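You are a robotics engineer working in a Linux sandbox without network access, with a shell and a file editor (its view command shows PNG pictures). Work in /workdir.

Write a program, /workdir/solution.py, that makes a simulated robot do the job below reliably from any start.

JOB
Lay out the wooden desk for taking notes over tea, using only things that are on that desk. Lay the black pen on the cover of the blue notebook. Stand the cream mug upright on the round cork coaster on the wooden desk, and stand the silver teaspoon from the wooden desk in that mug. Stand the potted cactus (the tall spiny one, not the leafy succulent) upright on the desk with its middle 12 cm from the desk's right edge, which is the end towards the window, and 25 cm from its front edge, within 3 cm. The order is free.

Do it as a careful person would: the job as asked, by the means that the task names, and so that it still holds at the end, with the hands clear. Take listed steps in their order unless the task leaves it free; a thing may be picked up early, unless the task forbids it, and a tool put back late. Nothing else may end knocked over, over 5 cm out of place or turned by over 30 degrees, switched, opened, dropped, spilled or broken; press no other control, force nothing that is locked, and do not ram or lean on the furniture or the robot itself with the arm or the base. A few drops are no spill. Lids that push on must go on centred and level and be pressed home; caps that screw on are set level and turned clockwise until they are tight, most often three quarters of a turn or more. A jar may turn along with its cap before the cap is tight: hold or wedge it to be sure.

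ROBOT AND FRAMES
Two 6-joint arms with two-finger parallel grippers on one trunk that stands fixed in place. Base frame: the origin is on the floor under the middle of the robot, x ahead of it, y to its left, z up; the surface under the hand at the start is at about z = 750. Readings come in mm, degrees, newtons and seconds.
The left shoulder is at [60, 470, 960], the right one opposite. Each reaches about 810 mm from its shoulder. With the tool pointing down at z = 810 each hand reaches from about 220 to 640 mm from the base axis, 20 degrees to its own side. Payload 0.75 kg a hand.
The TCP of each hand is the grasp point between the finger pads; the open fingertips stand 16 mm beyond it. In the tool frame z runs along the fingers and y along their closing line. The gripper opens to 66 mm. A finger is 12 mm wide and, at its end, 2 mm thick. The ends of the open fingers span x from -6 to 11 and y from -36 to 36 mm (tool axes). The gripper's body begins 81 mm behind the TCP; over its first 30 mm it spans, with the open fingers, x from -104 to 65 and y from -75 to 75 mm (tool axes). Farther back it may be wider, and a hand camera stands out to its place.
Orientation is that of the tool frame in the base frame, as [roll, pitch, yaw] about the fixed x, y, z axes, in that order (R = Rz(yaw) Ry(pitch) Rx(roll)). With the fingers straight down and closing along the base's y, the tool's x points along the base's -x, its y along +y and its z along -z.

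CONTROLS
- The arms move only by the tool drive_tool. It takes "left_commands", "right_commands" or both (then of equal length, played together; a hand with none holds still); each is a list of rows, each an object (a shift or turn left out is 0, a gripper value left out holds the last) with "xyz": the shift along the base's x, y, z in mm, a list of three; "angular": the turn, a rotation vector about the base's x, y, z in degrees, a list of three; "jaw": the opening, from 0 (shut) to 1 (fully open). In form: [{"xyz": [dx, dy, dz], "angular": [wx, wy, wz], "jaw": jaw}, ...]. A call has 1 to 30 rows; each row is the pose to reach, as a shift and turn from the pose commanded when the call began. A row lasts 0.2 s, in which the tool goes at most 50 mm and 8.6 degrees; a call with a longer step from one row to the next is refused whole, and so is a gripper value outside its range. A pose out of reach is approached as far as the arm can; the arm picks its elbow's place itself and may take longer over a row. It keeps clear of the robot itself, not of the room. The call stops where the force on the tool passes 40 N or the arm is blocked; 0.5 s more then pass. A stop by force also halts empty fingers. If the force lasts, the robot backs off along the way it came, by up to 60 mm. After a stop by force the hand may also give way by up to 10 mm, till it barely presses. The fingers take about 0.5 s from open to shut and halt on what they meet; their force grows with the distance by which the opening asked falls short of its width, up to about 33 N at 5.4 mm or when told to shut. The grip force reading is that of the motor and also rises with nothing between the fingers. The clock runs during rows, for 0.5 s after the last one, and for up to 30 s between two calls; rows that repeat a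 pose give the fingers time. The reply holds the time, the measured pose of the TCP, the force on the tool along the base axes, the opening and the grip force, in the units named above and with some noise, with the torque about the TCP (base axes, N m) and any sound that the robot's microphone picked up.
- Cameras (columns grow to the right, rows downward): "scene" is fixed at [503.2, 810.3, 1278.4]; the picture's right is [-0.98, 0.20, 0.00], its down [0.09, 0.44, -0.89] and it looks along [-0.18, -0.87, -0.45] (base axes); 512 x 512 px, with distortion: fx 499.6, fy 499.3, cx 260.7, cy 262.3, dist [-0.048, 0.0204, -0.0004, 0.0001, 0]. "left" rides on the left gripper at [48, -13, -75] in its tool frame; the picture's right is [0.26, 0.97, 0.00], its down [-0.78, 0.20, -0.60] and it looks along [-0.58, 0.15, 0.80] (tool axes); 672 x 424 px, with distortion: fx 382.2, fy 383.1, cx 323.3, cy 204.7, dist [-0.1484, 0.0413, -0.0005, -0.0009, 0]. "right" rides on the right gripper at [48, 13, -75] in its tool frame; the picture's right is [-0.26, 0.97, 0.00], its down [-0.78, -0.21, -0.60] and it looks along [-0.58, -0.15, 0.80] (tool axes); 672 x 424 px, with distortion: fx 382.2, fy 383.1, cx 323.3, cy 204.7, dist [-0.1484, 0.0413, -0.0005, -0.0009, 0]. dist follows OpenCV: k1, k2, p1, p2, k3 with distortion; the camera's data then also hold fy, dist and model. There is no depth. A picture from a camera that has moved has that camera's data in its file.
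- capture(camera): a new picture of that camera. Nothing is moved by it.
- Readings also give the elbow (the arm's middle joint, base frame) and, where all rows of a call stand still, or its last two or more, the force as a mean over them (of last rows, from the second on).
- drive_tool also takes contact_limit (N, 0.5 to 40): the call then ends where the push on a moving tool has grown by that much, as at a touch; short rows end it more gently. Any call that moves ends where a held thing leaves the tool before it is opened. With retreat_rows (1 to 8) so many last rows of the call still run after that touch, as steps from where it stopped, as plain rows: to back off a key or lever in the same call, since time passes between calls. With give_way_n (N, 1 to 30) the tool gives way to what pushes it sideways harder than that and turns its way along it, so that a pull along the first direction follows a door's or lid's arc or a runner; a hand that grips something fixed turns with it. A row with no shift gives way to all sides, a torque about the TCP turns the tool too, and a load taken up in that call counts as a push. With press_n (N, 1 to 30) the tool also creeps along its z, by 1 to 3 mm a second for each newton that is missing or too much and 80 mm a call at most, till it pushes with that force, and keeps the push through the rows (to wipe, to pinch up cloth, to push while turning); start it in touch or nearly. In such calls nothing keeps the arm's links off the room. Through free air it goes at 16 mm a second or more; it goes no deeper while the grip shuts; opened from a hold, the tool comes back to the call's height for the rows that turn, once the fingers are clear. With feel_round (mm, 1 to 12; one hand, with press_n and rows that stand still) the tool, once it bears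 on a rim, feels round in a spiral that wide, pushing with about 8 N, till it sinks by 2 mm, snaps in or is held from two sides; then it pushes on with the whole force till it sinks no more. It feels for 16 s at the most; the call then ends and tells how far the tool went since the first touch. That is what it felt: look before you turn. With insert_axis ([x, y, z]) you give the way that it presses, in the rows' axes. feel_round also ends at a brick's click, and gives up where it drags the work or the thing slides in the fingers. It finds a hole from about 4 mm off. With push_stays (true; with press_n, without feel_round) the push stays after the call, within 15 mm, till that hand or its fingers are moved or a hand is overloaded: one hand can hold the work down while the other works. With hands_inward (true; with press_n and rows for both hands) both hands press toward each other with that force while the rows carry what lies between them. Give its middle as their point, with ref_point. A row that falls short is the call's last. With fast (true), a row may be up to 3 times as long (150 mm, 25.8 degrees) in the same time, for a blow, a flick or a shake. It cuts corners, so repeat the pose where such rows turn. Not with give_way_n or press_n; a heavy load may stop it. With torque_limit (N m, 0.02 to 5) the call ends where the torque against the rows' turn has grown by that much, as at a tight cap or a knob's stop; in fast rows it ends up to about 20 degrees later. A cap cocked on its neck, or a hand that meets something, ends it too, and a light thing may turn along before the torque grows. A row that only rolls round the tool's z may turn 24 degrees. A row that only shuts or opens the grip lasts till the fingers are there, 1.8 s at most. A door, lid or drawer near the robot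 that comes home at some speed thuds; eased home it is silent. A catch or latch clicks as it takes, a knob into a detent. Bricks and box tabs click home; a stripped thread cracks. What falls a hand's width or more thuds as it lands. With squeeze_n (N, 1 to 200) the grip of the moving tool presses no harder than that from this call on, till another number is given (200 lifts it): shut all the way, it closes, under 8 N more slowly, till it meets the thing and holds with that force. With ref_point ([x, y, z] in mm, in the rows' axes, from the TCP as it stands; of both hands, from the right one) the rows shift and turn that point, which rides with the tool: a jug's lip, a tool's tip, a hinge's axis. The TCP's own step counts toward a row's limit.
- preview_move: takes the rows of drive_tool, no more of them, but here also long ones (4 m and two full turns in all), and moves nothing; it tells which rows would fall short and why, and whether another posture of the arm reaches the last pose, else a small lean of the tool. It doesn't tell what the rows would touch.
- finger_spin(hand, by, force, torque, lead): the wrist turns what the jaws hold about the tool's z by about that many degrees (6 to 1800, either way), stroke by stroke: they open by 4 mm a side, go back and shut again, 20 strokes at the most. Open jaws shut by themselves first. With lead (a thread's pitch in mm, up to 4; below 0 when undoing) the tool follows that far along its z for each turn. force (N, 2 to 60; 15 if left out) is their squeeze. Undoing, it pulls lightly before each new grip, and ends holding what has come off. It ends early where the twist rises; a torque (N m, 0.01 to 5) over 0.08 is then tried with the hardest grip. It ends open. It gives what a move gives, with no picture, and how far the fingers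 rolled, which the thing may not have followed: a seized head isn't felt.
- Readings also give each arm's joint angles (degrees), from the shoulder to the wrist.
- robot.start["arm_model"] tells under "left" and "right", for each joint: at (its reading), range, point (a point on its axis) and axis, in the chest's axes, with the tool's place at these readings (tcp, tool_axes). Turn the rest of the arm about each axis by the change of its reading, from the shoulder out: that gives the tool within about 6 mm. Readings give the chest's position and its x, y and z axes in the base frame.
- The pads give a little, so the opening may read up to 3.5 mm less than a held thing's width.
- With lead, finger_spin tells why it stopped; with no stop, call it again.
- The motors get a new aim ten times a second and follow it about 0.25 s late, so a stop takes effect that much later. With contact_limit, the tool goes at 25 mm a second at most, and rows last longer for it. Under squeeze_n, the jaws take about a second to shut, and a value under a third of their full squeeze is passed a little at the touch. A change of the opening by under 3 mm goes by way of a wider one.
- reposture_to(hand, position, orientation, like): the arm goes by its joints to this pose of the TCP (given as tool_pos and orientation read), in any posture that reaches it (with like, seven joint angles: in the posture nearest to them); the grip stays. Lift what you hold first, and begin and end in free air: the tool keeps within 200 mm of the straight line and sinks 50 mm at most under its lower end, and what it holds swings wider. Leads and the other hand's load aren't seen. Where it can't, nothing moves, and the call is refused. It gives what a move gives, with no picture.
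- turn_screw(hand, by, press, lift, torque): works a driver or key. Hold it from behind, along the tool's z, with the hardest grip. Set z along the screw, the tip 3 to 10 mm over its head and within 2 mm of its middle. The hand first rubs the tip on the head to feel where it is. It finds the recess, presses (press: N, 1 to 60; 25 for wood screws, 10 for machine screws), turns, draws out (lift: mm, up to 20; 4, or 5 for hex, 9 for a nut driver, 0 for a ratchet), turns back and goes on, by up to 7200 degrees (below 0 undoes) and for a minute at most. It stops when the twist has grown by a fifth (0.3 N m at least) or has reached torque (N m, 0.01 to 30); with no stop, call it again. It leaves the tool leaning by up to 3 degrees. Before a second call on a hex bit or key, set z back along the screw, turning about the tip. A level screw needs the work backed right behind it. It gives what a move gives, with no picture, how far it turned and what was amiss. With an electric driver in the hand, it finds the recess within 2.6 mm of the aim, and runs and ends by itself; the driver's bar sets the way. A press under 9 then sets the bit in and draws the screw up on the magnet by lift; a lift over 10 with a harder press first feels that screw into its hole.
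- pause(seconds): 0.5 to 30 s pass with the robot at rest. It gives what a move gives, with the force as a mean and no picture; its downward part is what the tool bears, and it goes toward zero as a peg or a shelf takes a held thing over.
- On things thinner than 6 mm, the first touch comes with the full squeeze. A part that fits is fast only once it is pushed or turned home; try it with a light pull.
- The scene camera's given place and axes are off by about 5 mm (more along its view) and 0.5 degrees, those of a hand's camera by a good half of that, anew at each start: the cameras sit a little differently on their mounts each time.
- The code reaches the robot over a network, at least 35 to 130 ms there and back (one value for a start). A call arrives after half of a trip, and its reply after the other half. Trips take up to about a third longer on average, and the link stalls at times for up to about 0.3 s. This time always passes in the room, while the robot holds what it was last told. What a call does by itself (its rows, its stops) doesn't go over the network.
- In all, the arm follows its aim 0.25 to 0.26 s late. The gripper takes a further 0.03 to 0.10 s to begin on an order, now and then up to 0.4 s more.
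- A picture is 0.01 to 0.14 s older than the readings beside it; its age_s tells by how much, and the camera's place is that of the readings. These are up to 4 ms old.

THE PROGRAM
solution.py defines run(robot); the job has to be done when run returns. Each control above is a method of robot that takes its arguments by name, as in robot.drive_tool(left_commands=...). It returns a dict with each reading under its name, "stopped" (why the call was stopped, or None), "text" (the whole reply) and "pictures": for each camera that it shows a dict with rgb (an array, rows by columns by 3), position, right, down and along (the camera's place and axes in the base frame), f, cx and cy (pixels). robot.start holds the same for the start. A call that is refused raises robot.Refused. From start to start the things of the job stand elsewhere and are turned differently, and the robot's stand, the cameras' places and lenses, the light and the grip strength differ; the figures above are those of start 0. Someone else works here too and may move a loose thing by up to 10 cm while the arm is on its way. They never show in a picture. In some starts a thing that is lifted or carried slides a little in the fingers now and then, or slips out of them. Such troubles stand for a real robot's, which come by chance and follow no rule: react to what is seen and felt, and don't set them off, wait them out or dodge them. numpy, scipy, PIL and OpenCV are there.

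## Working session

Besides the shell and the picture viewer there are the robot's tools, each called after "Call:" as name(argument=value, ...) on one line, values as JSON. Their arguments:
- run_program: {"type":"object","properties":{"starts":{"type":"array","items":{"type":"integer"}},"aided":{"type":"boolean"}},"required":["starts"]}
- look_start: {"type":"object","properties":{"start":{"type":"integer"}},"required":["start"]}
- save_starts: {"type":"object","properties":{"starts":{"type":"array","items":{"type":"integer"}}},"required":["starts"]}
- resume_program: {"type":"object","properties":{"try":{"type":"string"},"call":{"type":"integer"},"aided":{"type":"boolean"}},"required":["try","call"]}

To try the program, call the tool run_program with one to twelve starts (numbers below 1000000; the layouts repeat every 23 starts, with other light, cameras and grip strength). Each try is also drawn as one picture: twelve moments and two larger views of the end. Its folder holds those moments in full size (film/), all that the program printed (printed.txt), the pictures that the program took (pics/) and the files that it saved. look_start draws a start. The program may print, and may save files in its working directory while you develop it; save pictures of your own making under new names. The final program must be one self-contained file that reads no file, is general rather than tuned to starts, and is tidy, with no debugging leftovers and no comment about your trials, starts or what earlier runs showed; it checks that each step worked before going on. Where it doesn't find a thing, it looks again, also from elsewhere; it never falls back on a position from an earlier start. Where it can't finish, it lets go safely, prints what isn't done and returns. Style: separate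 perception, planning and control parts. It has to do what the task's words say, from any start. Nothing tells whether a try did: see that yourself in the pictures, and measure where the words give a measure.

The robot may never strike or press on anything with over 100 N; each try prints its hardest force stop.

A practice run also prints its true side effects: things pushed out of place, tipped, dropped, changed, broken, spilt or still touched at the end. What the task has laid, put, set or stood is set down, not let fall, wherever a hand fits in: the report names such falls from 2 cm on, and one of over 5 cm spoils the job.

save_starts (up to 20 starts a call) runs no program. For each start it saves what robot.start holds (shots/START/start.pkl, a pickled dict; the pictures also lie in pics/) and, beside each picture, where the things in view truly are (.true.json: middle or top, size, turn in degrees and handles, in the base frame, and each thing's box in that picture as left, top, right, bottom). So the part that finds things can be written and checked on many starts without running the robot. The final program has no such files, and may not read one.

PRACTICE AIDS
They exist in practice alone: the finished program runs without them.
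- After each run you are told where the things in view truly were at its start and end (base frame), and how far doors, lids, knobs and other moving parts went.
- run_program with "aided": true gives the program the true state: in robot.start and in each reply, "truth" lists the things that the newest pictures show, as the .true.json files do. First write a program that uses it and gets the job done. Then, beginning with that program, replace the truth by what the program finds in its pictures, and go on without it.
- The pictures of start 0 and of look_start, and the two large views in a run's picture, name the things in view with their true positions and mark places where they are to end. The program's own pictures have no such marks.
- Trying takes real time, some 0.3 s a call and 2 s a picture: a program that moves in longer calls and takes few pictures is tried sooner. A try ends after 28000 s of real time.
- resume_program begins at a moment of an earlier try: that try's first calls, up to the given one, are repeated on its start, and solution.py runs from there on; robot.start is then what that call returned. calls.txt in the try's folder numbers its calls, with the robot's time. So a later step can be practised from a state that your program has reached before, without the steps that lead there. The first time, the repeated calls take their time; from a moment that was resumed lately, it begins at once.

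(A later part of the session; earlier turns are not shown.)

```bash
cd /workdir && wc -l src/*.py && cat dev/build.sh && cat dev/ed.py && cat src/p0_head.py src/p1_kin.py
```

```text
    20 src/p0_head.py
   145 src/p1_kin.py
   251 src/p2_view.py
   351 src/p3_things.py
   276 src/p4_room.py
   471 src/p5_plan.py
   193 src/p6_control.py
   188 src/p7_look.py
   232 src/p8_job.py
  2127 total
#!/bin/bash
cd /workdir; cat src/p*.py dev/devtail.py > dev/sol.py; cp dev/sol.py solution.py
def sub(path, old, new):
    s=open(path).read(); assert s.count(old)==1,(path,old[:60],s.count(old)); open(path,'w').write(s.replace(old,new))
def between(path,a,b,new):
    s=open(path).read(); i=s.index(a); j=s.index(b,i) if b else len(s); open(path,'w').write(s[:i]+new+s[j:])
P0,P1,P2,P3,P4,P5,P6,P7,P8=['/workdir/src/'+n+'.py' for n in 'p0_head p1_kin p2_view p3_things p4_room p5_plan p6_control p7_look p8_job'.split()]
"""Lays out the desk: pen on the notebook, mug on the coaster, teaspoon in the mug, cactus in its place.

Parts: geometry and kinematics, perception, planning, control, and the job itself.
Lengths are in mm and angles in radians unless a name says otherwise; places are in the base frame.
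"""
import contextlib
import copy
import itertools
import re
from collections import namedtuple

import cv2
import numpy as np
from scipy.spatial.transform import Rotation

HANDS = ("left", "right")
DESK_Z = 750.0
rad = np.radians


# ======================================================================================================
# Geometry and kinematics
# ======================================================================================================

SHOULDER = {"left": np.array([60.0, 470.0, 960.0]), "right": np.array([60.0, -470.0, 960.0])}
UPPER_ARM, UPPER_ARM_BEND = np.hypot(300, 59.55), np.arctan2(59.55, 300)
FOREARM, HAND_LENGTH = 300.0, 199.7
JOINT_RANGE = rad([[-175, -104, 2, -175, -105, -175], [175, 70, 178, 175, 126, 175]])
FULL_GAP, FINGERTIP = 66.0, 16.0
TRUNK_LOW, TRUNK_HIGH = np.array([-150.0, -610.0, 773.0]), np.array([171.0, 610.0, 833.0])
UP = np.array([0.0, 0.0, 1.0])


def turn(axis, angle):
    """Rotation matrices about axis 0, 1 or 2 for an array of angles."""
    c, s = np.cos(angle), np.sin(angle)
    i, j = (axis + 1) % 3, (axis + 2) % 3
    m = np.zeros(np.shape(angle) + (3, 3))
    m[..., axis, axis] = 1
    m[..., i, i], m[..., i, j], m[..., j, i], m[..., j, j] = c, -s, s, c
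    return m


def frame(axes=np.eye(3), origin=(0, 0, 0)):
    """Homogeneous transforms from arrays of rotations and origins."""
    axes, origin = np.asarray(axes, float), np.asarray(origin, float)
    m = np.zeros(np.broadcast_shapes(axes.shape[:-2], origin.shape[:-1]) + (4, 4))
    m[..., :3, :3], m[..., :3, 3], m[..., 3, 3] = axes, origin, 1
    return m


def upright(x, y, yaw=0.0, z=DESK_Z):
    return frame(turn(2, yaw), np.stack(np.broadcast_arrays(x, y, z), -1))


def shifted(pose, shift):
    return frame(pose[..., :3, :3], pose[..., :3, 3] + shift)


def transform(pose, points):
    return np.asarray(points, float) @ np.swapaxes(pose[..., :3, :3], -1, -2) + pose[..., None, :3, 3]


def inverse(pose):
    return np.linalg.inv(pose)


def yaw_of(pose):
    return np.arctan2(pose[1, 0], pose[0, 0])


def points_down(pose):
    return pose[2, 0] < -0.5


def norm(vectors):
    return np.sqrt(np.sum(np.square(vectors), -1))


def unit(vectors):
    return vectors / np.maximum(norm(vectors), 1e-9)[..., None]


def turn_between(a, b):
    """Rotation vector, in base axes, that takes pose a to pose b."""
    return Rotation.from_matrix(b[..., :3, :3] @ np.swapaxes(a[..., :3, :3], -1, -2)).as_rotvec()


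def tool_axes(heading, tilt, roll=0.0):
    """Fingers down, leaning by tilt so that they point toward heading, then rolled about themselves."""
    return turn(2, heading) @ turn(1, -np.asarray(tilt)) @ np.diag([-1.0, 1.0, -1.0]) @ turn(2, roll)


def combinations(*choices):
    """Every combination of the given values, as one flat array for each argument."""
    return [a.ravel() for a in np.meshgrid(*[np.asarray(c, float) for c in choices], indexing="ij")]


def ring(radius, z, count=24):
    a = np.arange(count) * 2 * np.pi / count
    return np.stack([radius * np.cos(a), radius * np.sin(a), np.full(count, float(z))], -1)


def box_corners(low, high):
    return np.array(list(itertools.product(*zip(low, high))), float)


class ArmModel:
    """Kinematics of one arm in terms of its joint readings, given its shoulder's frame and the joints' zero errors."""

    def __init__(self, shoulder, zeros=0.0):
        self.shoulder, self.zeros = shoulder, zeros

    def chain(self, joints):
        """Elbow, wrist and tool pose for an array of joint vectors."""
        q = np.moveaxis(joints + self.zeros, -1, 0)
        waist = self.shoulder[:3, :3] @ turn(2, q[0])
        elbow = self.shoulder[:3, 3] + (waist @ turn(1, q[1] + UPPER_ARM_BEND))[..., 2] * UPPER_ARM
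        forearm = waist @ turn(1, q[1] + q[2])
        wrist = elbow + forearm[..., 2] * FOREARM
        axes = forearm @ turn(2, q[3]) @ turn(1, q[4]) @ turn(2, q[5])
        return elbow, wrist, frame(axes, wrist + axes[..., 2] * HAND_LENGTH)

    def pose(self, joints):
        return self.chain(joints)[2]

    def solve(self, pose):
        """Joint vectors (elbow up, wrist bent forward) for an array of tool poses; NaN where out of reach."""
        pose = inverse(self.shoulder) @ pose
        wrist = pose[..., :3, 3] - pose[..., :3, 2] * HAND_LENGTH
        reach = norm(wrist)
        with np.errstate(invalid="ignore"):
            bend = np.arccos((reach ** 2 - UPPER_ARM ** 2 - FOREARM ** 2) / (2 * UPPER_ARM * FOREARM))
        waist = np.arctan2(wrist[..., 1], wrist[..., 0])
        lean = np.arccos(wrist[..., 2] / reach) - np.arctan2(FOREARM * np.sin(bend), UPPER_ARM + FOREARM * np.cos(bend))
        m = np.swapaxes(turn(2, waist) @ turn(1, lean + bend), -1, -2) @ pose[..., :3, :3]
        q = [waist, lean - UPPER_ARM_BEND, bend + UPPER_ARM_BEND, np.arctan2(m[..., 1, 2], m[..., 0, 2]),
             np.arccos(np.clip(m[..., 2, 2], -1, 1)), np.arctan2(m[..., 2, 1], -m[..., 2, 0])]
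        return np.stack(q, -1) - self.zeros


NOMINAL_ARM = {hand: ArmModel(frame(origin=SHOULDER[hand])) for hand in HANDS}


def read_pose(reply, hand):
    axes = Rotation.from_euler("xyz", reply[hand + "_orientation"], degrees=True).as_matrix()
    return frame(axes, reply[hand + "_tool_pos"])


def read_joints(reply, hand, pose=None):
    """An arm's joint vector; the reading of its tool's pose is finer than those of the joints, unless it is stretched."""
    mirror = 1 if hand == "right" else -1
    coarse = rad(np.delete(reply[hand + "_joint angles"], 2)) * (mirror, 1, 1, mirror, 1, mirror)
    fine = NOMINAL_ARM[hand].solve(read_pose(reply, hand) if pose is None else pose)
    return fine if np.allclose(fine, coarse, atol=rad(3)) else coarse


def finger_corners(gap, side):
    """Corners of the hull of one finger in the tool frame."""
    corners = np.array([(-2.1, 0, 16), (8.9, 0, 16), (-2.1, 2, 16), (8.9, 2, 16),
                        (-25, 2, -50), (27, 2, -50), (-15, 31, -45), (19, 31, -45)], float)
    corners[:, 1] = side * (corners[:, 1] + gap / 2)
    return corners
```

```bash
cd /workdir && cat src/p2_view.py
```

```text
# ======================================================================================================
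# Perception: pictures and self-calibration
# ======================================================================================================

def ramp(value, low, high):
    return np.clip((value - low) / (high - low), 0, 1)


def blur(image, sigma):
    return cv2.GaussianBlur(image, (0, 0), sigma)


def stated_pose(picture):
    u, _, v = np.linalg.svd(np.array([picture["right"], picture["down"], picture["along"]], float).T)
    return frame(u @ v, picture["position"])


class Grid:
    """A level raster: rows run along the base's x and columns along its y."""

    def __init__(self, low, high, step):
        self.low, self.step = np.array(low, float), step
        self.shape = tuple(int(n) for n in np.ceil((np.array(high) - self.low) / step))

    def place(self, cells):
        return self.low + np.asarray(cells) * self.step

    def places(self):
        return self.place(np.moveaxis(np.indices(self.shape), 0, -1))

    def cell(self, places):
        return (np.asarray(places)[..., :2] - self.low) / self.step


class View:
    """One picture without lens distortion, the pose of its camera, and the pixels that show the room."""

    def __init__(self, camera, picture):
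        self.camera, self.joints = camera, None
        self.pose = self.stated = stated_pose(picture)
        rgb = np.asarray(picture["rgb"], np.uint8)
        lens = np.array([[picture["f"], 0, picture["cx"]], [0, picture.get("fy", picture["f"]), picture["cy"]], [0, 0, 1]])
        border = (np.array(rgb.shape[1::-1]) * 0.07).astype(int)
        self.size = tuple(int(n) for n in np.array(rgb.shape[1::-1]) + 2 * border)
        self.lens = lens.copy()
        self.lens[:2, 2] += border
        distortion = np.asarray(picture.get("dist", np.zeros(5)), float)
        maps = cv2.initUndistortRectifyMap(lens, distortion, None, self.lens, self.size, cv2.CV_32FC1)
        self.rgb = cv2.remap(rgb, *maps, cv2.INTER_CUBIC, borderMode=cv2.BORDER_REPLICATE)
        self.clear = cv2.remap(np.full(rgb.shape[:2], 255, np.uint8), *maps, cv2.INTER_NEAREST)

    @property
    def eye(self):
        return self.pose[:3, 3]

    def project(self, points):
        """Pixels of points; those behind the camera land far outside the picture."""
        seen = (points - self.eye) @ (self.pose[:3, :3] @ self.lens.T)
        return np.where(seen[..., 2:] > 1, seen[..., :2] / np.maximum(seen[..., 2:], 1), -1e4)

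    def sample(self, image, pixels):
        """Values of an image of this view at pixels; zero outside it."""
        flat = np.clip(pixels, -9, 9999).reshape(-1, 2).astype(np.float32)
        padded = np.pad(flat, ((0, -len(flat) % 256), (0, 0))).reshape(-1, 256, 2)
        values = cv2.remap(image, padded, None, cv2.INTER_LINEAR)
        return values.reshape((-1,) + image.shape[2:])[:len(flat)].reshape(pixels.shape[:-1] + image.shape[2:])

    def on_plane(self, image, origin, row_step, column_step, shape):
        """An image of this view as it falls on a raster in space."""
        mapping = self.lens @ self.pose[:3, :3].T @ np.array([column_step, row_step, origin - self.eye]).T
        flat = cv2.warpPerspective(image, mapping, shape[::-1], flags=cv2.INTER_LINEAR | cv2.WARP_INVERSE_MAP)
        rows, columns = np.arange(shape[0])[:, None], np.arange(shape[1])
        flat[mapping[2, 0] * columns < 1 - mapping[2, 1] * rows - mapping[2, 2]] = 0
        return flat

    def from_above(self, image, grid, z):
        return self.on_plane(image, np.append(grid.low, z), (grid.step, 0, 0), (0, grid.step, 0), grid.shape)

    def cover(self, corners, margin=0):
        """Mask of the pixels behind the convex hull of some points."""
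        depth = (corners - self.eye) @ self.pose[:3, 2] - 5
        front, back = np.nonzero((depth[:, None] > 0) & (depth[None] <= 0))
        share = (depth[front] / (depth[front] - depth[back]))[:, None]
        points = np.vstack([corners[depth > 0], corners[front] + share * (corners[back] - corners[front])])
        mask = np.zeros(self.size[::-1], np.uint8)
        if len(points):
            hull = cv2.convexHull(np.round(self.project(points)).astype(np.int32))
            cv2.fillPoly(mask, [hull], 255)
            if margin:
                cv2.polylines(mask, [hull], True, 255, 2 * margin)
        return mask > 0

    def hide(self, corners, margin):
        self.clear[self.cover(corners, margin)] = 0

    def hide_spheres(self, spheres):
        seen = transform(inverse(self.pose), spheres[:, :3])
        for pixel, centre, radius in zip(self.project(spheres[:, :3]), seen, spheres[:, 3] + 6):
            if centre[2] > max(radius, 0.4 * norm(centre)):
                size = self.lens[0, 0] * radius * norm(centre) / centre[2] ** 2
                cv2.circle(self.clear, (int(pixel[0]), int(pixel[1])), int(size), 0, -1)

    def without(self, things):
        """The clear pixels that show neither the trunk nor one of these things."""
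        clear = self.clear.copy()
        for hull in [box_corners(TRUNK_LOW - [8, 8, 2], TRUNK_HIGH + 8)] + [h for t in things for h in t.hulls()]:
            clear[self.cover(hull, 3)] = 0
        return clear

    def shades(self, sigma=0.8):
        """Log brightness, redness (red over green) and yellowness (green over blue) of every pixel."""
        red, green, blue = cv2.split(np.log(blur(self.rgb.astype(np.float32), sigma) + 6))
        return cv2.merge([(red + green + blue) / 3, red - green, green - blue])


Grain = namedtuple("Grain", "view pose texture mask")


class Calibration:
    """Learns the joints' zero errors and how the cameras sit, by matching the desk's grain between views."""

    GRID = Grid((110, -620), (850, 600), 1.0)
    PATCH = 20
    ARM_SPREAD = np.r_[rad([0.8, 0.5, 0.5, 2.5, 2.5, 3]),   # joint zeros
                       2, 2, 5, rad([0.3, 0.3, 0.3]),       # the camera on its mount
                       6, 4, 1.5, rad([0.3, 0.3, 0.01])]    # the arm on the trunk
    SPREAD = np.r_[ARM_SPREAD, ARM_SPREAD, 4, 4, 8, rad([0.4] * 3)]
    SLOT = {"left": np.arange(18), "right": np.arange(18, 36), "scene": np.arange(36, 42)}

    def __init__(self, start):
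        self.stated_mount = {h: inverse(read_pose(start, h)) @ stated_pose(start["pictures"][h]) for h in HANDS}
        self.errors = np.zeros(len(self.SPREAD))
        self.views, self.matches = [], []

    def arm(self, hand, nudge=0.0):
        errors = self.errors[self.SLOT[hand]] + nudge
        return ArmModel(frame(origin=SHOULDER[hand]) @ self._slip(errors[12:]), errors[:6])

    def mount(self, hand):
        """Pose of a hand's camera in its tool frame."""
        return self.stated_mount[hand] @ self._slip(self.errors[self.SLOT[hand][6:12]])

    @staticmethod
    def _slip(errors):
        return frame(Rotation.from_rotvec(errors[3:]).as_matrix(), errors[:3])

    def camera_pose(self, view, nudge=0.0):
        errors = self.errors[self.SLOT[view.camera]] + nudge
        if view.camera == "scene":
            return view.stated @ self._slip(errors)
        return self.arm(view.camera, nudge).pose(view.joints) @ self.stated_mount[view.camera] @ self._slip(errors[6:12])

    def learn(self, views):
        """Calibrates afresh from these views, with ever narrower searches."""
        self.views = list(views)
        self._rematch(45, 44, (20, 12, 8, 5, 3, 2, 1.5, 1))
        self._rematch(12, 36, (3, 2, 1, 0.7))
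        self.polish()

    def polish(self, things=()):
        """A last narrow round, in which the things known by now are not taken for desk."""
        self._rematch(5, 30, (1, 0.5, 0.4, 0.4), things)

    def extend(self, view, things):
        """Takes one more view into the calibration, so that it also holds at that posture."""
        grain = self._grain(view, things)
        self.views.append(view)
        self.matches += [m for other in self.grains for m in self._match(grain, other, 6, 24)]
        self._adjust((2, 1, 0.5, 0.4))

    def _rematch(self, reach, spacing, tolerances, things=()):
        self.grains = [self._grain(view, things) for view in self.views]
        self.matches = [m for a, b in itertools.combinations(self.grains, 2) for m in self._match(a, b, reach, spacing)]
        self._adjust(tolerances)

    def _grain(self, view, things):
        """The view's bare wood on the desk plane, as texture of even contrast."""
        shades = view.shades(2.0)
        wood = (view.without(things) > 0) & (shades[..., 1] > 0.16) & (shades[..., 2] > 0.12)
        wood = cv2.erode(wood.astype(np.uint8) * 255, np.ones((7, 7), np.uint8))
        mask = (view.from_above(wood, self.GRID, DESK_Z) > 250).astype(np.float32)
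        grey = np.log(view.from_above(view.rgb.sum(-1, dtype=np.float32), self.GRID, DESK_Z) + 12)

        def smooth(image, sigma):
            return blur(image * mask, sigma) / (blur(mask, sigma) + 1e-4)

        grain = smooth(grey, 0.9) - smooth(grey, 3.5)
        return Grain(view, view.pose, grain * mask / np.sqrt(smooth(grain * grain, 6) + 1e-5), mask > 0)

    def _match(self, first, second, reach, spacing):
        """Rays of two views that meet on the same patches of wood, and in which directions each patch is telling."""
        half, wide = self.PATCH, self.PATCH + reach
        shared = cv2.blur(np.float32(first.mask & second.mask), (2 * half + 1,) * 2)
        cells_a, cells_b, weights = [], [], []
        for row, column in np.argwhere(shared[wide:-wide:spacing, wide:-wide:spacing] > 0.8) * spacing + wide:
            patch = first.texture[row - half:row + half + 1, column - half:column + half + 1]
            window = second.texture[row - wide:row + wide + 1, column - wide:column + wide + 1]
            likeness = cv2.matchTemplate(window, patch, cv2.TM_CCORR) / (np.sum(patch * patch) + 1)
            _, best, _, (j, i) = cv2.minMaxLoc(likeness)
            if best < 0.42 or min(i, j) < 1 or max(i, j) >= 2 * reach:
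                continue
            near = likeness[i - 1:i + 2, j - 1:j + 2].astype(float)
            twist = (near[0, 2] + near[2, 0] - near[0, 0] - near[2, 2]) / 4
            curve = np.array([[3 * best - near[:, 1].sum(), twist], [twist, 3 * best - near[1].sum()]])
            sharpness, directions = np.linalg.eigh(curve)
            if sharpness[0] <= 1e-4:
                continue
            fine = np.linalg.solve(curve, [near[2, 1] - near[0, 1], near[1, 2] - near[1, 0]]) / 2
            cells_a.append((row, column))
            cells_b.append(np.array([row + i, column + j]) - reach + np.clip(fine, -1, 1))
            weights.append(np.sqrt(sharpness / sharpness[1])[:, None] * directions.T)
        if len(weights) < 3:
            return []
        rays = [transform(inverse(grain.pose), np.c_[self.GRID.place(cells), np.full(len(cells), DESK_Z)])
                for grain, cells in ((first, cells_a), (second, cells_b))]
        return [((first.view, rays[0]), (second.view, rays[1]), np.array(weights))]

    def _sensitivity(self, view):
        """How the camera of a view shifts and turns with each of the errors."""
        slot = self.SLOT[view.camera]
        nudged = np.array([self.camera_pose(view, nudge) for nudge in np.eye(len(slot)) * 1e-5])
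        motion = np.zeros((6, len(self.errors)))
        motion[:, slot] = np.c_[nudged[:, :3, 3] - view.eye, turn_between(view.pose, nudged)].T / 1e-5
        return motion

    @staticmethod
    def _land(view, rays):
        """Where rays meet the desk, and how that changes as the camera shifts and turns."""
        rays = rays @ view.pose[:3, :3].T
        rays = rays * (DESK_Z - view.eye[2]) / rays[:, 2:]
        shift = np.concatenate([np.tile(np.eye(2), (len(rays), 1, 1)), -(rays[:, :2] / rays[:, 2:])[..., None]], 2)
        return (view.eye + rays)[:, :2], np.concatenate([shift, np.cross(rays[:, None], shift)], 2)

    def _adjust(self, tolerances):
        """Robust Gauss-Newton steps on the errors, one for each tolerance."""
        for tolerance in tolerances:
            motion = {view: self._sensitivity(view) for view in self.views}
            normal, slope = np.diag(self.SPREAD ** -2.0), self.errors / self.SPREAD ** 2
            for a, b, weights in self.matches:
                (place_a, change_a), (place_b, change_b) = self._land(*a), self._land(*b)
                miss = np.einsum("nij,nj->ni", weights, place_a - place_b) / tolerance
                trust = 1 / (1 + np.sum(miss ** 2, 1))
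                change = weights @ (change_a @ motion[a[0]] - change_b @ motion[b[0]]) / tolerance
                change = (change * trust[:, None, None]).reshape(-1, len(self.errors))
                normal += change.T @ change
                slope += change.T @ (miss * trust[:, None]).ravel()
            self.errors = self.errors - np.linalg.solve(normal, slope)
            for view in self.views:
                view.pose = self.camera_pose(view)
```

```bash
cd /workdir && cat src/p3_things.py | head -420
```

```text
# ======================================================================================================
# Perception: the things on the desk
# ======================================================================================================

class Part:
    """A convex piece of a thing: points of its hull in the thing's frame, and its colour."""

    def __init__(self, colour, points, is_round=False, crisp=True, telling=True, fringe=0.0):
        self.colour, self.points = colour, np.array(points, float)
        self.is_round, self.crisp, self.telling, self.fringe = is_round, crisp, telling, fringe


def lathe(colour, profile, **traits):
    return Part(colour, np.vstack([ring(radius, z, 40) for radius, z in profile]), is_round=True, **traits)


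def block(colour, low, high):
    return Part(colour, box_corners(low, high))


def strip(colour, stations, **traits):
    """A piece that is symmetric about the xz plane, given as (x, half width, z)."""
    return Part(colour, [(x, side * half, z) for x, half, z in stations for side in (-1, 1)], **traits)


MUG_RADIUS, MUG_WALL, MUG_FLOOR, MUG_HEIGHT = 39.0, 4.0, 7.0, 95.0
SPOON_TIP = np.array([70.0, 0.0, 9.0])
MUG_HANDLE_LINE = np.array([(44 + 28 * np.cos(a), 0, 52 + 28 * np.sin(a)) for a in rad(np.arange(-75, 76, 15))])
COASTER_HEIGHT, NOTEBOOK_HEIGHT = 6.0, 13.0
SHAPES = {
    "mug": [lathe("pale", [(34, 0), (38, 6), (MUG_RADIUS, 20), (MUG_RADIUS, MUG_HEIGHT)]),
            strip("pale", [(39, 6, 19), (62, 6, 24), (77, 6, 44), (77, 6, 62), (62, 6, 81), (39, 6, 85)],
                  crisp=False, telling=False)],
    "cactus": [lathe("pale", [(22, 0), (29.5, 57)]),
               lathe("green", [(15, 57), (16, 105), (9, 123)], crisp=False, fringe=5)],
    "notebook": [block("blue", (-75, -105, 10), (77, 105, NOTEBOOK_HEIGHT))],
    "coaster": [lathe("cork", [(49.5, 3), (49.5, COASTER_HEIGHT)])],
    "pen": [Part("grey", [(x, y, 5 + z) for radius, at in ((3, -70), (5, -58), (5, 58), (3, 70))
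                          for y, z, x in ring(radius, at, 12)])],
    "spoon": [strip("grey", [(50 + 20 * np.cos(a), 14.5 * np.sin(a), 9) for a in np.linspace(0, np.pi, 11)]),
              strip("grey", [(-70, 2, 2), (-65, 4.5, 2), (-50, 4.5, 3), (-20, 2.8, 7), (20, 1.8, 13)])],
}
THIN = ("pen", "spoon")
CACTUS_ON_ITS_SIDE = frame(turn(1, rad(82.5)), (0, 0, 22))
YAWS = {"notebook": rad(np.arange(0, 180, 5)), "pen": rad(np.arange(0, 180, 4)), "spoon": rad(np.arange(0, 360, 4))}


class Thing:
    """A thing at a pose, with how well the pictures bear that out (support) and how much of it they show (seen)."""

    def __init__(self, name, pose, parts=None, support=0.0, seen=0.0):
        self.name, self.pose, self.parts = name, pose, parts or SHAPES[name]
        self.support, self.seen, self.score = support, seen, 0.0

    @property
    def place(self):
        return self.pose[:3, 3]

    @property
    def is_upright(self):
        return self.pose[2, 2] > 0.97

    def hulls(self):
        return [transform(self.pose, part.points) for part in self.parts]


def colour_evidence(shades, colour):
    """How much each pixel looks like a colour, from 0 to 1."""
    bright, red, yellow = np.moveaxis(shades, -1, 0)
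    if colour == "shiny":
        return np.ones_like(bright)
    if colour == "wood":
        return ramp(red, 0.14, 0.27) * ramp(yellow, 0.1, 0.3)
    if colour == "cork":
        return ramp(red, 0.04, 0.1) * ramp(red, 0.29, 0.2) * ramp(yellow - red, 0.03, 0.11) * ramp(bright, 3.2, 4.4)
    if colour == "blue":
        return ramp(yellow, -0.08, -0.22) * ramp(bright, 3.3, 3.9)
    if colour == "green":
        return ramp(yellow - red, 0.2, 0.36) * ramp(red, -0.05, -0.16) * ramp(yellow, -0.06, 0.04)
    if colour == "pale":
        return ramp(red, 0.17, 0.1) * ramp(red, -0.2, -0.12) * ramp(yellow - red, 0.0, 0.1) * ramp(bright, 2.6, 4.4)
    return ramp(red, 0.25, 0.08) * ramp(yellow, -0.35, -0.12)


class Sight:
    """A view made ready for finding things in it, with the known things that stand in the way left out."""

    def __init__(self, view, cast=0.0):
        self.view, self.shades, self.clear = view, view.shades() - np.float32(cast), view.without(())

    def leave_out(self, things):
        self.clear = self.view.without(things)

    def shows(self, pixels):
        return self.view.sample(self.clear, pixels) > 250

    def evidence(self, pixels, colour):
        return colour_evidence(self.view.sample(self.shades, pixels), colour)


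def mosaic(sights, colour, grid, z):
    """Mean evidence of a colour on a level grid, and the number of views of each cell."""
    total, count = np.zeros(grid.shape, np.float32), np.zeros(grid.shape, np.float32)
    for sight in sights:
        shown = sight.view.from_above(sight.clear, grid, z) > 250
        total += shown * colour_evidence(sight.view.from_above(sight.shades, grid, z), colour)
        count += shown
    return total / np.maximum(count, 1), count


def footprint_kernels(points, step):
    """Filters for the inside of a footprint and for the bands on its two sides."""
    half = int((np.abs(points[:, :2]).max() + 14) / step) + 1
    inside = np.zeros((2 * half + 1,) * 2, np.uint8)
    hull = cv2.convexHull(np.round((points[:, 1::-1] * 0.92 / step + half) * 16).astype(np.int32))
    cv2.fillConvexPoly(inside, hull, 1, shift=4)
    away = cv2.distanceTransform(1 - inside, cv2.DIST_L2, 5) * step
    band = (away > 2.5) & (away < 12)
    across = np.linalg.eigh(np.cov(points[:, :2].T))[1][:, 0]
    side = np.tensordot(across, np.indices(inside.shape) - half, 1) > 0
    return [(kernel / kernel.sum()).astype(np.float32) for kernel in (inside, band & side, band & ~side)]


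def likely_poses(name, sights, grid, allowed, rests, count):
    """The places where the thing's colours fill its footprint and stop at its border, best first."""
    mosaics, best, best_rest = {}, np.zeros(grid.shape), np.zeros(grid.shape, int)
    for index, rest in enumerate(rests):
        scores = []
        for part in SHAPES[name]:
            points = transform(rest, part.points)
            low, high = points[:, 2].min(), points[:, 2].max()
            kernels = footprint_kernels(points, grid.step)
            for share in () if not part.telling else (0.15, 0.7) if high - low > 30 else (0.5,):
                key = part.colour, round(low + share * (high - low))
                if key not in mosaics:
                    mean, views = mosaic(sights, part.colour, grid, key[1])
                    weight = views / (views + 0.2)
                    mosaics[key] = cv2.merge([mean * weight, weight])
                inside, *bands = [cv2.filter2D(mosaics[key], -1, k, borderType=cv2.BORDER_CONSTANT) for k in kernels]
                around = [(band[..., 0] + 0.01) / (band[..., 1] + 0.03) for band in bands]
                around = np.maximum(*around) if part.colour == "grey" else 0.35 * (around[0] + around[1])
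                scores.append(np.maximum(inside[..., 0] - inside[..., 1] * around, 1e-3))
        score = np.exp(np.mean(np.log(scores), 0))
        best_rest[score > best] = index
        best = np.maximum(best, score)
    places = grid.places()
    best = best * allowed(places)
    poses = []
    while len(poses) < count and best.max() > 0.05:
        cell = np.unravel_index(best.argmax(), grid.shape)
        poses.append((best[cell], shifted(rests[best_rest[cell]], np.append(places[cell], 0))))
        best[norm(places - places[cell]) < 22] = 0
    return poses


def outline(thing, view, spacing=4.0):
    """Points along the thing's silhouette in a view, with their outward directions in the picture."""
    hulls = thing.hulls()
    flats = [view.project(hull).astype(np.float32) for hull in hulls]
    if min(flat.min() for flat in flats) < -5000:
        return np.zeros((0, 3)), np.zeros((0, 2))
    loops = [cv2.convexHull(flat, returnPoints=False).ravel() for flat in flats]
    points, normals = [], []
    for index, part in enumerate(thing.parts):
        if not part.crisp:
            continue
        corners = hulls[index][np.append(loops[index], loops[index][0])]
        length = np.r_[0, np.cumsum(norm(np.diff(corners, axis=0)))]
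        along = np.arange(0, length[-1], spacing)
        here, ahead = [np.stack([np.interp(along + d, length, c) for c in corners.T], -1) for d in (0, 0.2)]
        pixels = view.project(here)
        tangent = unit(view.project(ahead) - pixels)
        free = np.ones(len(here), bool)
        for other in set(range(len(hulls))) - {index}:
            polygon = flats[other][loops[other]]
            free &= [cv2.pointPolygonTest(polygon, (float(u), float(v)), True) < -2 for u, v in pixels]
        points.append(here[free])
        normals.append(tangent[free][:, ::-1] * [1, -1])
    return np.vstack(points), np.vstack(normals)


EDGE_OFFSETS = np.arange(-14, 14.01, 0.25)
LEVER = 70.0


def nudged(pose, pivot, move):
    """A pose after a move: three shifts along a pivot's axes and three turns about them, as mm at the lever's end."""
    return pivot @ frame(Rotation.from_rotvec(move[3:] / LEVER).as_matrix(), move[:3]) @ inverse(pivot) @ pose


def edge_profiles(thing, sight, pivot):
    """Edge strength across each shown point of the outline, and how a move takes the point across it."""
    view = sight.view
    points, normals = outline(thing, view)
    total, pixels = len(points), view.project(points)
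    shown = sight.shows(pixels + 3 * normals) & sight.shows(pixels - 3 * normals) if total else np.zeros(0, bool)
    if shown.sum() < 6:
        return None
    points, normals, pixels = points[shown], normals[shown], pixels[shown]
    scale = view.lens[0, 0] / ((points - view.eye) @ view.pose[:3, 2])
    across = pixels[:, None] + EDGE_OFFSETS[:, None] * (scale[:, None] * normals)[:, None]
    reach = (np.maximum(1.6, 0.7 * scale)[:, None] * normals)[:, None]
    inner, outer = across - reach, across + reach
    jump = norm((view.sample(sight.shades, inner) - view.sample(sight.shades, outer)) / [0.4, 0.09, 0.2])
    colour = thing.parts[0].colour
    fits = np.maximum(sight.evidence(inner, colour), sight.evidence(inner - 2.5 * normals[:, None], colour))
    strength = jump ** 2 / (1 + jump ** 2) * (0.25 + 0.75 * fits) * sight.shows(outer) * sight.shows(inner)
    axes = list(pivot[:3, :3].T)
    motions = axes + [np.cross(axis, points - pivot[:3, 3]) / LEVER for axis in axes]
    slopes = np.stack([np.sum((view.project(points + m) - pixels) * normals, 1) / scale for m in motions], -1)
    return strength, slopes, np.sqrt(np.minimum(scale, 2.5)), len(points) / total


class Edges:
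    """The edges that the pictures show round a thing's outline."""

    def __init__(self, thing, sights, pivot):
        profiles = [p for p in (edge_profiles(thing, sight, pivot) for sight in sights) if p]
        self.seen = sum(p[3] for p in profiles)
        if profiles:
            self.strength, self.slopes, self.weights = [np.concatenate([p[k] for p in profiles]) for k in range(3)]

    def support(self, moves):
        """How well the outline lies on edges after each of some small moves."""
        if not self.seen:
            return np.zeros(len(moves))
        columns = np.clip(np.round((moves @ self.slopes.T - EDGE_OFFSETS[0]) * 4).astype(int), 0, len(EDGE_OFFSETS) - 1)
        return self.strength[np.arange(len(self.strength)), columns] @ self.weights / self.weights.sum()


def fit_outline(thing, sights):
    """Shifts and turns a resting thing till its outline lies on edges in the pictures."""
    turns = not thing.parts[0].is_round or not thing.is_upright
    for span in (9.0, 3.0, 1.2):
        pivot, steps = frame(origin=thing.place), np.linspace(-span, span, 13)
        edges = Edges(thing, sights, pivot)
        moves = np.stack(combinations(steps, steps, [0], [0], [0], steps[::2] / 2 if turns else [0]), -1)
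        support = edges.support(moves)
        best = moves[np.argmax(support - 1e-3 * norm(moves))]
        thing = Thing(thing.name, nudged(thing.pose, pivot, best), thing.parts, support.max(), edges.seen)
    return thing


PLAY_IN_GRIP = np.array([6.0, 2.0, 6.0, 3.5, 6.0, 3.5])


def fit_in_grip(thing, tool, sights):
    """Shifts and turns a held thing, as far as the fingers let it, till its outline lies on edges."""
    random, done = np.random.default_rng(0), np.zeros(6)
    for narrowing in (1.0, 0.4):
        edges, best, spread = Edges(thing, sights, tool), np.zeros(6), np.diag(PLAY_IN_GRIP * narrowing) ** 2
        for _ in range(5):
            moves = random.multivariate_normal(best, spread, 700)
            merit = edges.support(moves) - 0.008 * norm((done + moves) / PLAY_IN_GRIP) ** 2
            elite = moves[np.argsort(-merit)[:35]]
            best, spread = elite.mean(0), 1.3 * np.cov(elite.T) + 0.01 * np.eye(6)
        done += best
        thing = Thing(thing.name, nudged(thing.pose, tool, best), thing.parts, edges.support(best[None])[0], edges.seen)
    return thing


def find_in_grip(thing, tool, sights):
    """How a thing hangs in the fingers, in which it may have slid down and swung round."""
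    pinch = tool @ frame(origin=(3, 0, 12 if thing.name in THIN else 0))
    parts = [Part("shiny", part.points) for part in thing.parts] if thing.name == "spoon" else thing.parts
    unmoved = fit_in_grip(Thing(thing.name, thing.pose, parts), pinch, sights)
    unmoved.score, fits = unmoved.support * min(unmoved.seen / 0.5, 1), [unmoved]
    swings = range(-60, 61, 6) if thing.name in THIN else range(-24, 25, 12) if unmoved.seen > 0.5 else ()
    for swing, slide in itertools.product(rad(swings), (0, 14) if thing.name != "cactus" else (-14, 0, 14)):
        pose = shifted(nudged(thing.pose, pinch, np.array([0, 0, 0, 0, swing * LEVER, 0])), -slide * UP)
        fit = fit_in_grip(Thing(thing.name, pose, parts), pinch, sights)
        fit.score = fit.support * min(fit.seen / max(unmoved.seen, 0.7), 1) ** 0.5 - 0.08
        fits.append(fit)
    note("in grip", [(round(f.support, 2), round(f.seen, 2), round(np.degrees(norm(turn_between(f.pose, thing.pose)))), round(norm(f.place - thing.place))) for f in [unmoved] + sorted([f for f in fits if norm(f.place - unmoved.place) + 70 * norm(turn_between(f.pose, unmoved.pose)) > 16], key=lambda f: -f.score)[:2]])
    return max(fits, key=lambda fit: fit.score)


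def turn_to_handle(mug, sights, expected_yaw):
    """The upright mug's pose, turned so that its handle lies where the pictures show it."""
    yaws = rad(np.arange(0, 360, 3))
    poses = upright(*mug.place[:2], yaws, mug.place[2])
    line, left, right = [transform(poses, MUG_HANDLE_LINE + [0, y, 0]) for y in (0, 16, -16)]
    votes = np.zeros(len(yaws)) if expected_yaw is None else 0.5 * np.cos(yaws - expected_yaw)
    for sight in sights:
        view = sight.view
        pixels = view.project(line)
        shown = sight.shows(pixels) & (view.sample(view.cover(mug.hulls()[0], 3).astype(np.uint8), pixels) == 0)
        beside = np.minimum(sight.evidence(view.project(left), "pale"), sight.evidence(view.project(right), "pale"))
        votes += np.sum(shown * (sight.evidence(pixels, "pale") - np.maximum(beside, 0.3)), 1)
    return poses[np.argmax(votes + np.roll(votes, 1) + np.roll(votes, -1))]


def candidates(name, sights, grid, allowed, z=DESK_Z, expected=None):
    """Matches for a thing that rests at height z within a grid, best first."""
    poses = likely_poses(name, sights, grid, allowed, upright(0, 0, YAWS.get(name, np.zeros(1)), z), 3)
    if name == "cactus":
        poses += likely_poses(name, sights, grid, allowed, upright(0, 0, rad(np.arange(0, 360, 10)), z) @ CACTUS_ON_ITS_SIDE, 2)
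    if expected is not None:
        poses.append((0.25, expected))
    found = []
    for likeness, pose in poses:
        thing = fit_outline(Thing(name, pose, [part for part in SHAPES[name] if part.telling]), sights)
        if name == "mug":
            thing.pose = turn_to_handle(thing, sights, None if expected is None else yaw_of(expected))
        thing.parts, thing.score = SHAPES[name], thing.support * np.sqrt(likeness) * min(thing.seen / 0.6, 1)
        thing.score *= 1 if thing.is_upright else 0.8
        found.append(thing)
    return sorted(found, key=lambda thing: -thing.score)


def spoon_poses_in(mug, headings, leans, tip_offsets, tip_height):
    """Poses of the spoon with its bowl down in the mug, the bowl's tip off the middle toward heading."""
    axes = turn(2, headings) @ turn(1, np.pi / 2 - leans)
    tips = mug.place + turn(2, headings)[..., 0] * tip_offsets[:, None] + tip_height * UP
    return frame(axes, tips) @ frame(origin=-SPOON_TIP)


def stands_out(middle, left, right, contrast):
    """How much shades differ in the same way from those on both sides, from 0 to 1."""
    ridge = np.sum((middle - left) * (middle - right) / np.square(contrast), -1).clip(0) ** 2
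    return ridge / (1 + ridge)


def rim_breaks(centre, sight):
    """For each second degree round the mug's rim, how much it looks crossed by something."""
    pixels = sight.view.project(centre + [ring(MUG_RADIUS - inset, 0, 180) for inset in (1, 2, 3)])
    shades, shown = sight.view.sample(sight.shades, pixels).mean(0), sight.shows(pixels[1])
    return np.where(shown, stands_out(shades, np.roll(shades, 6, 0), np.roll(shades, -6, 0), (0.15, 0.05, 0.07)), 0.3)


def find_spoon_in(mug, sights):
    """The spoon as it would lean in the mug, where a thin line best shows in the opening, across the rim and beyond."""
    heading, swerve, lean = combinations(rad(np.arange(0, 360, 2)), rad(np.arange(-36, 37, 6)), rad(np.arange(18, 43, 3)))
    rim, along = mug.place + MUG_HEIGHT * UP, np.arange(-32, 56, 3)
    poses = frame(turn(2, heading + swerve) @ turn(1, np.pi / 2 - lean), rim - 32 * turn(2, heading)[..., 0])
    line, beside = transform(poses, np.outer(along, (1, 0, 0))), np.interp(along, (-15, 30), (6.5, 4.2))[:, None]
    total, count, breaks = 0.0, 0.0, []
    for sight in sights:
        view = sight.view
        across = beside * unit(np.cross(poses[:, None, :3, 0], line - view.eye))
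        points = np.array([line, line - across, line + across])
        pixels = view.project(points)
        at_rim = (points + (view.eye - points) * (rim[2] - points[..., 2:]) / (view.eye[2] - points[..., 2:]) - rim)[..., :2]
        inside, beyond = (norm(at_rim) < MUG_RADIUS - 6).all(0), (norm(at_rim) > MUG_RADIUS + 1).all(0) & (along < 0)
        zones, shades = sight.shows(pixels).all(0) & [inside, beyond], view.sample(sight.shades, pixels)
        total += np.sum(zones * [stands_out(*shades, (0.16, 0.07, 0.12)), stands_out(*shades, (0.4, 0.1, 0.2))], -1)
        count += zones.sum(-1)
        crossing = at_rim[0, np.arange(len(line)), np.argmin(np.abs(norm(at_rim[0]) - MUG_RADIUS + 2)[:, along < 3], 1)]
        breaks.append(rim_breaks(rim, sight)[np.round(np.degrees(np.arctan2(*crossing.T[::-1])) / 2).astype(int)])
    votes = np.cbrt(np.prod(total / (count + 3), 0) * np.mean(breaks, 0))
    return Thing("spoon", poses[np.argmax(votes)] @ frame(origin=(36, 0, -5)), support=votes.max())
```

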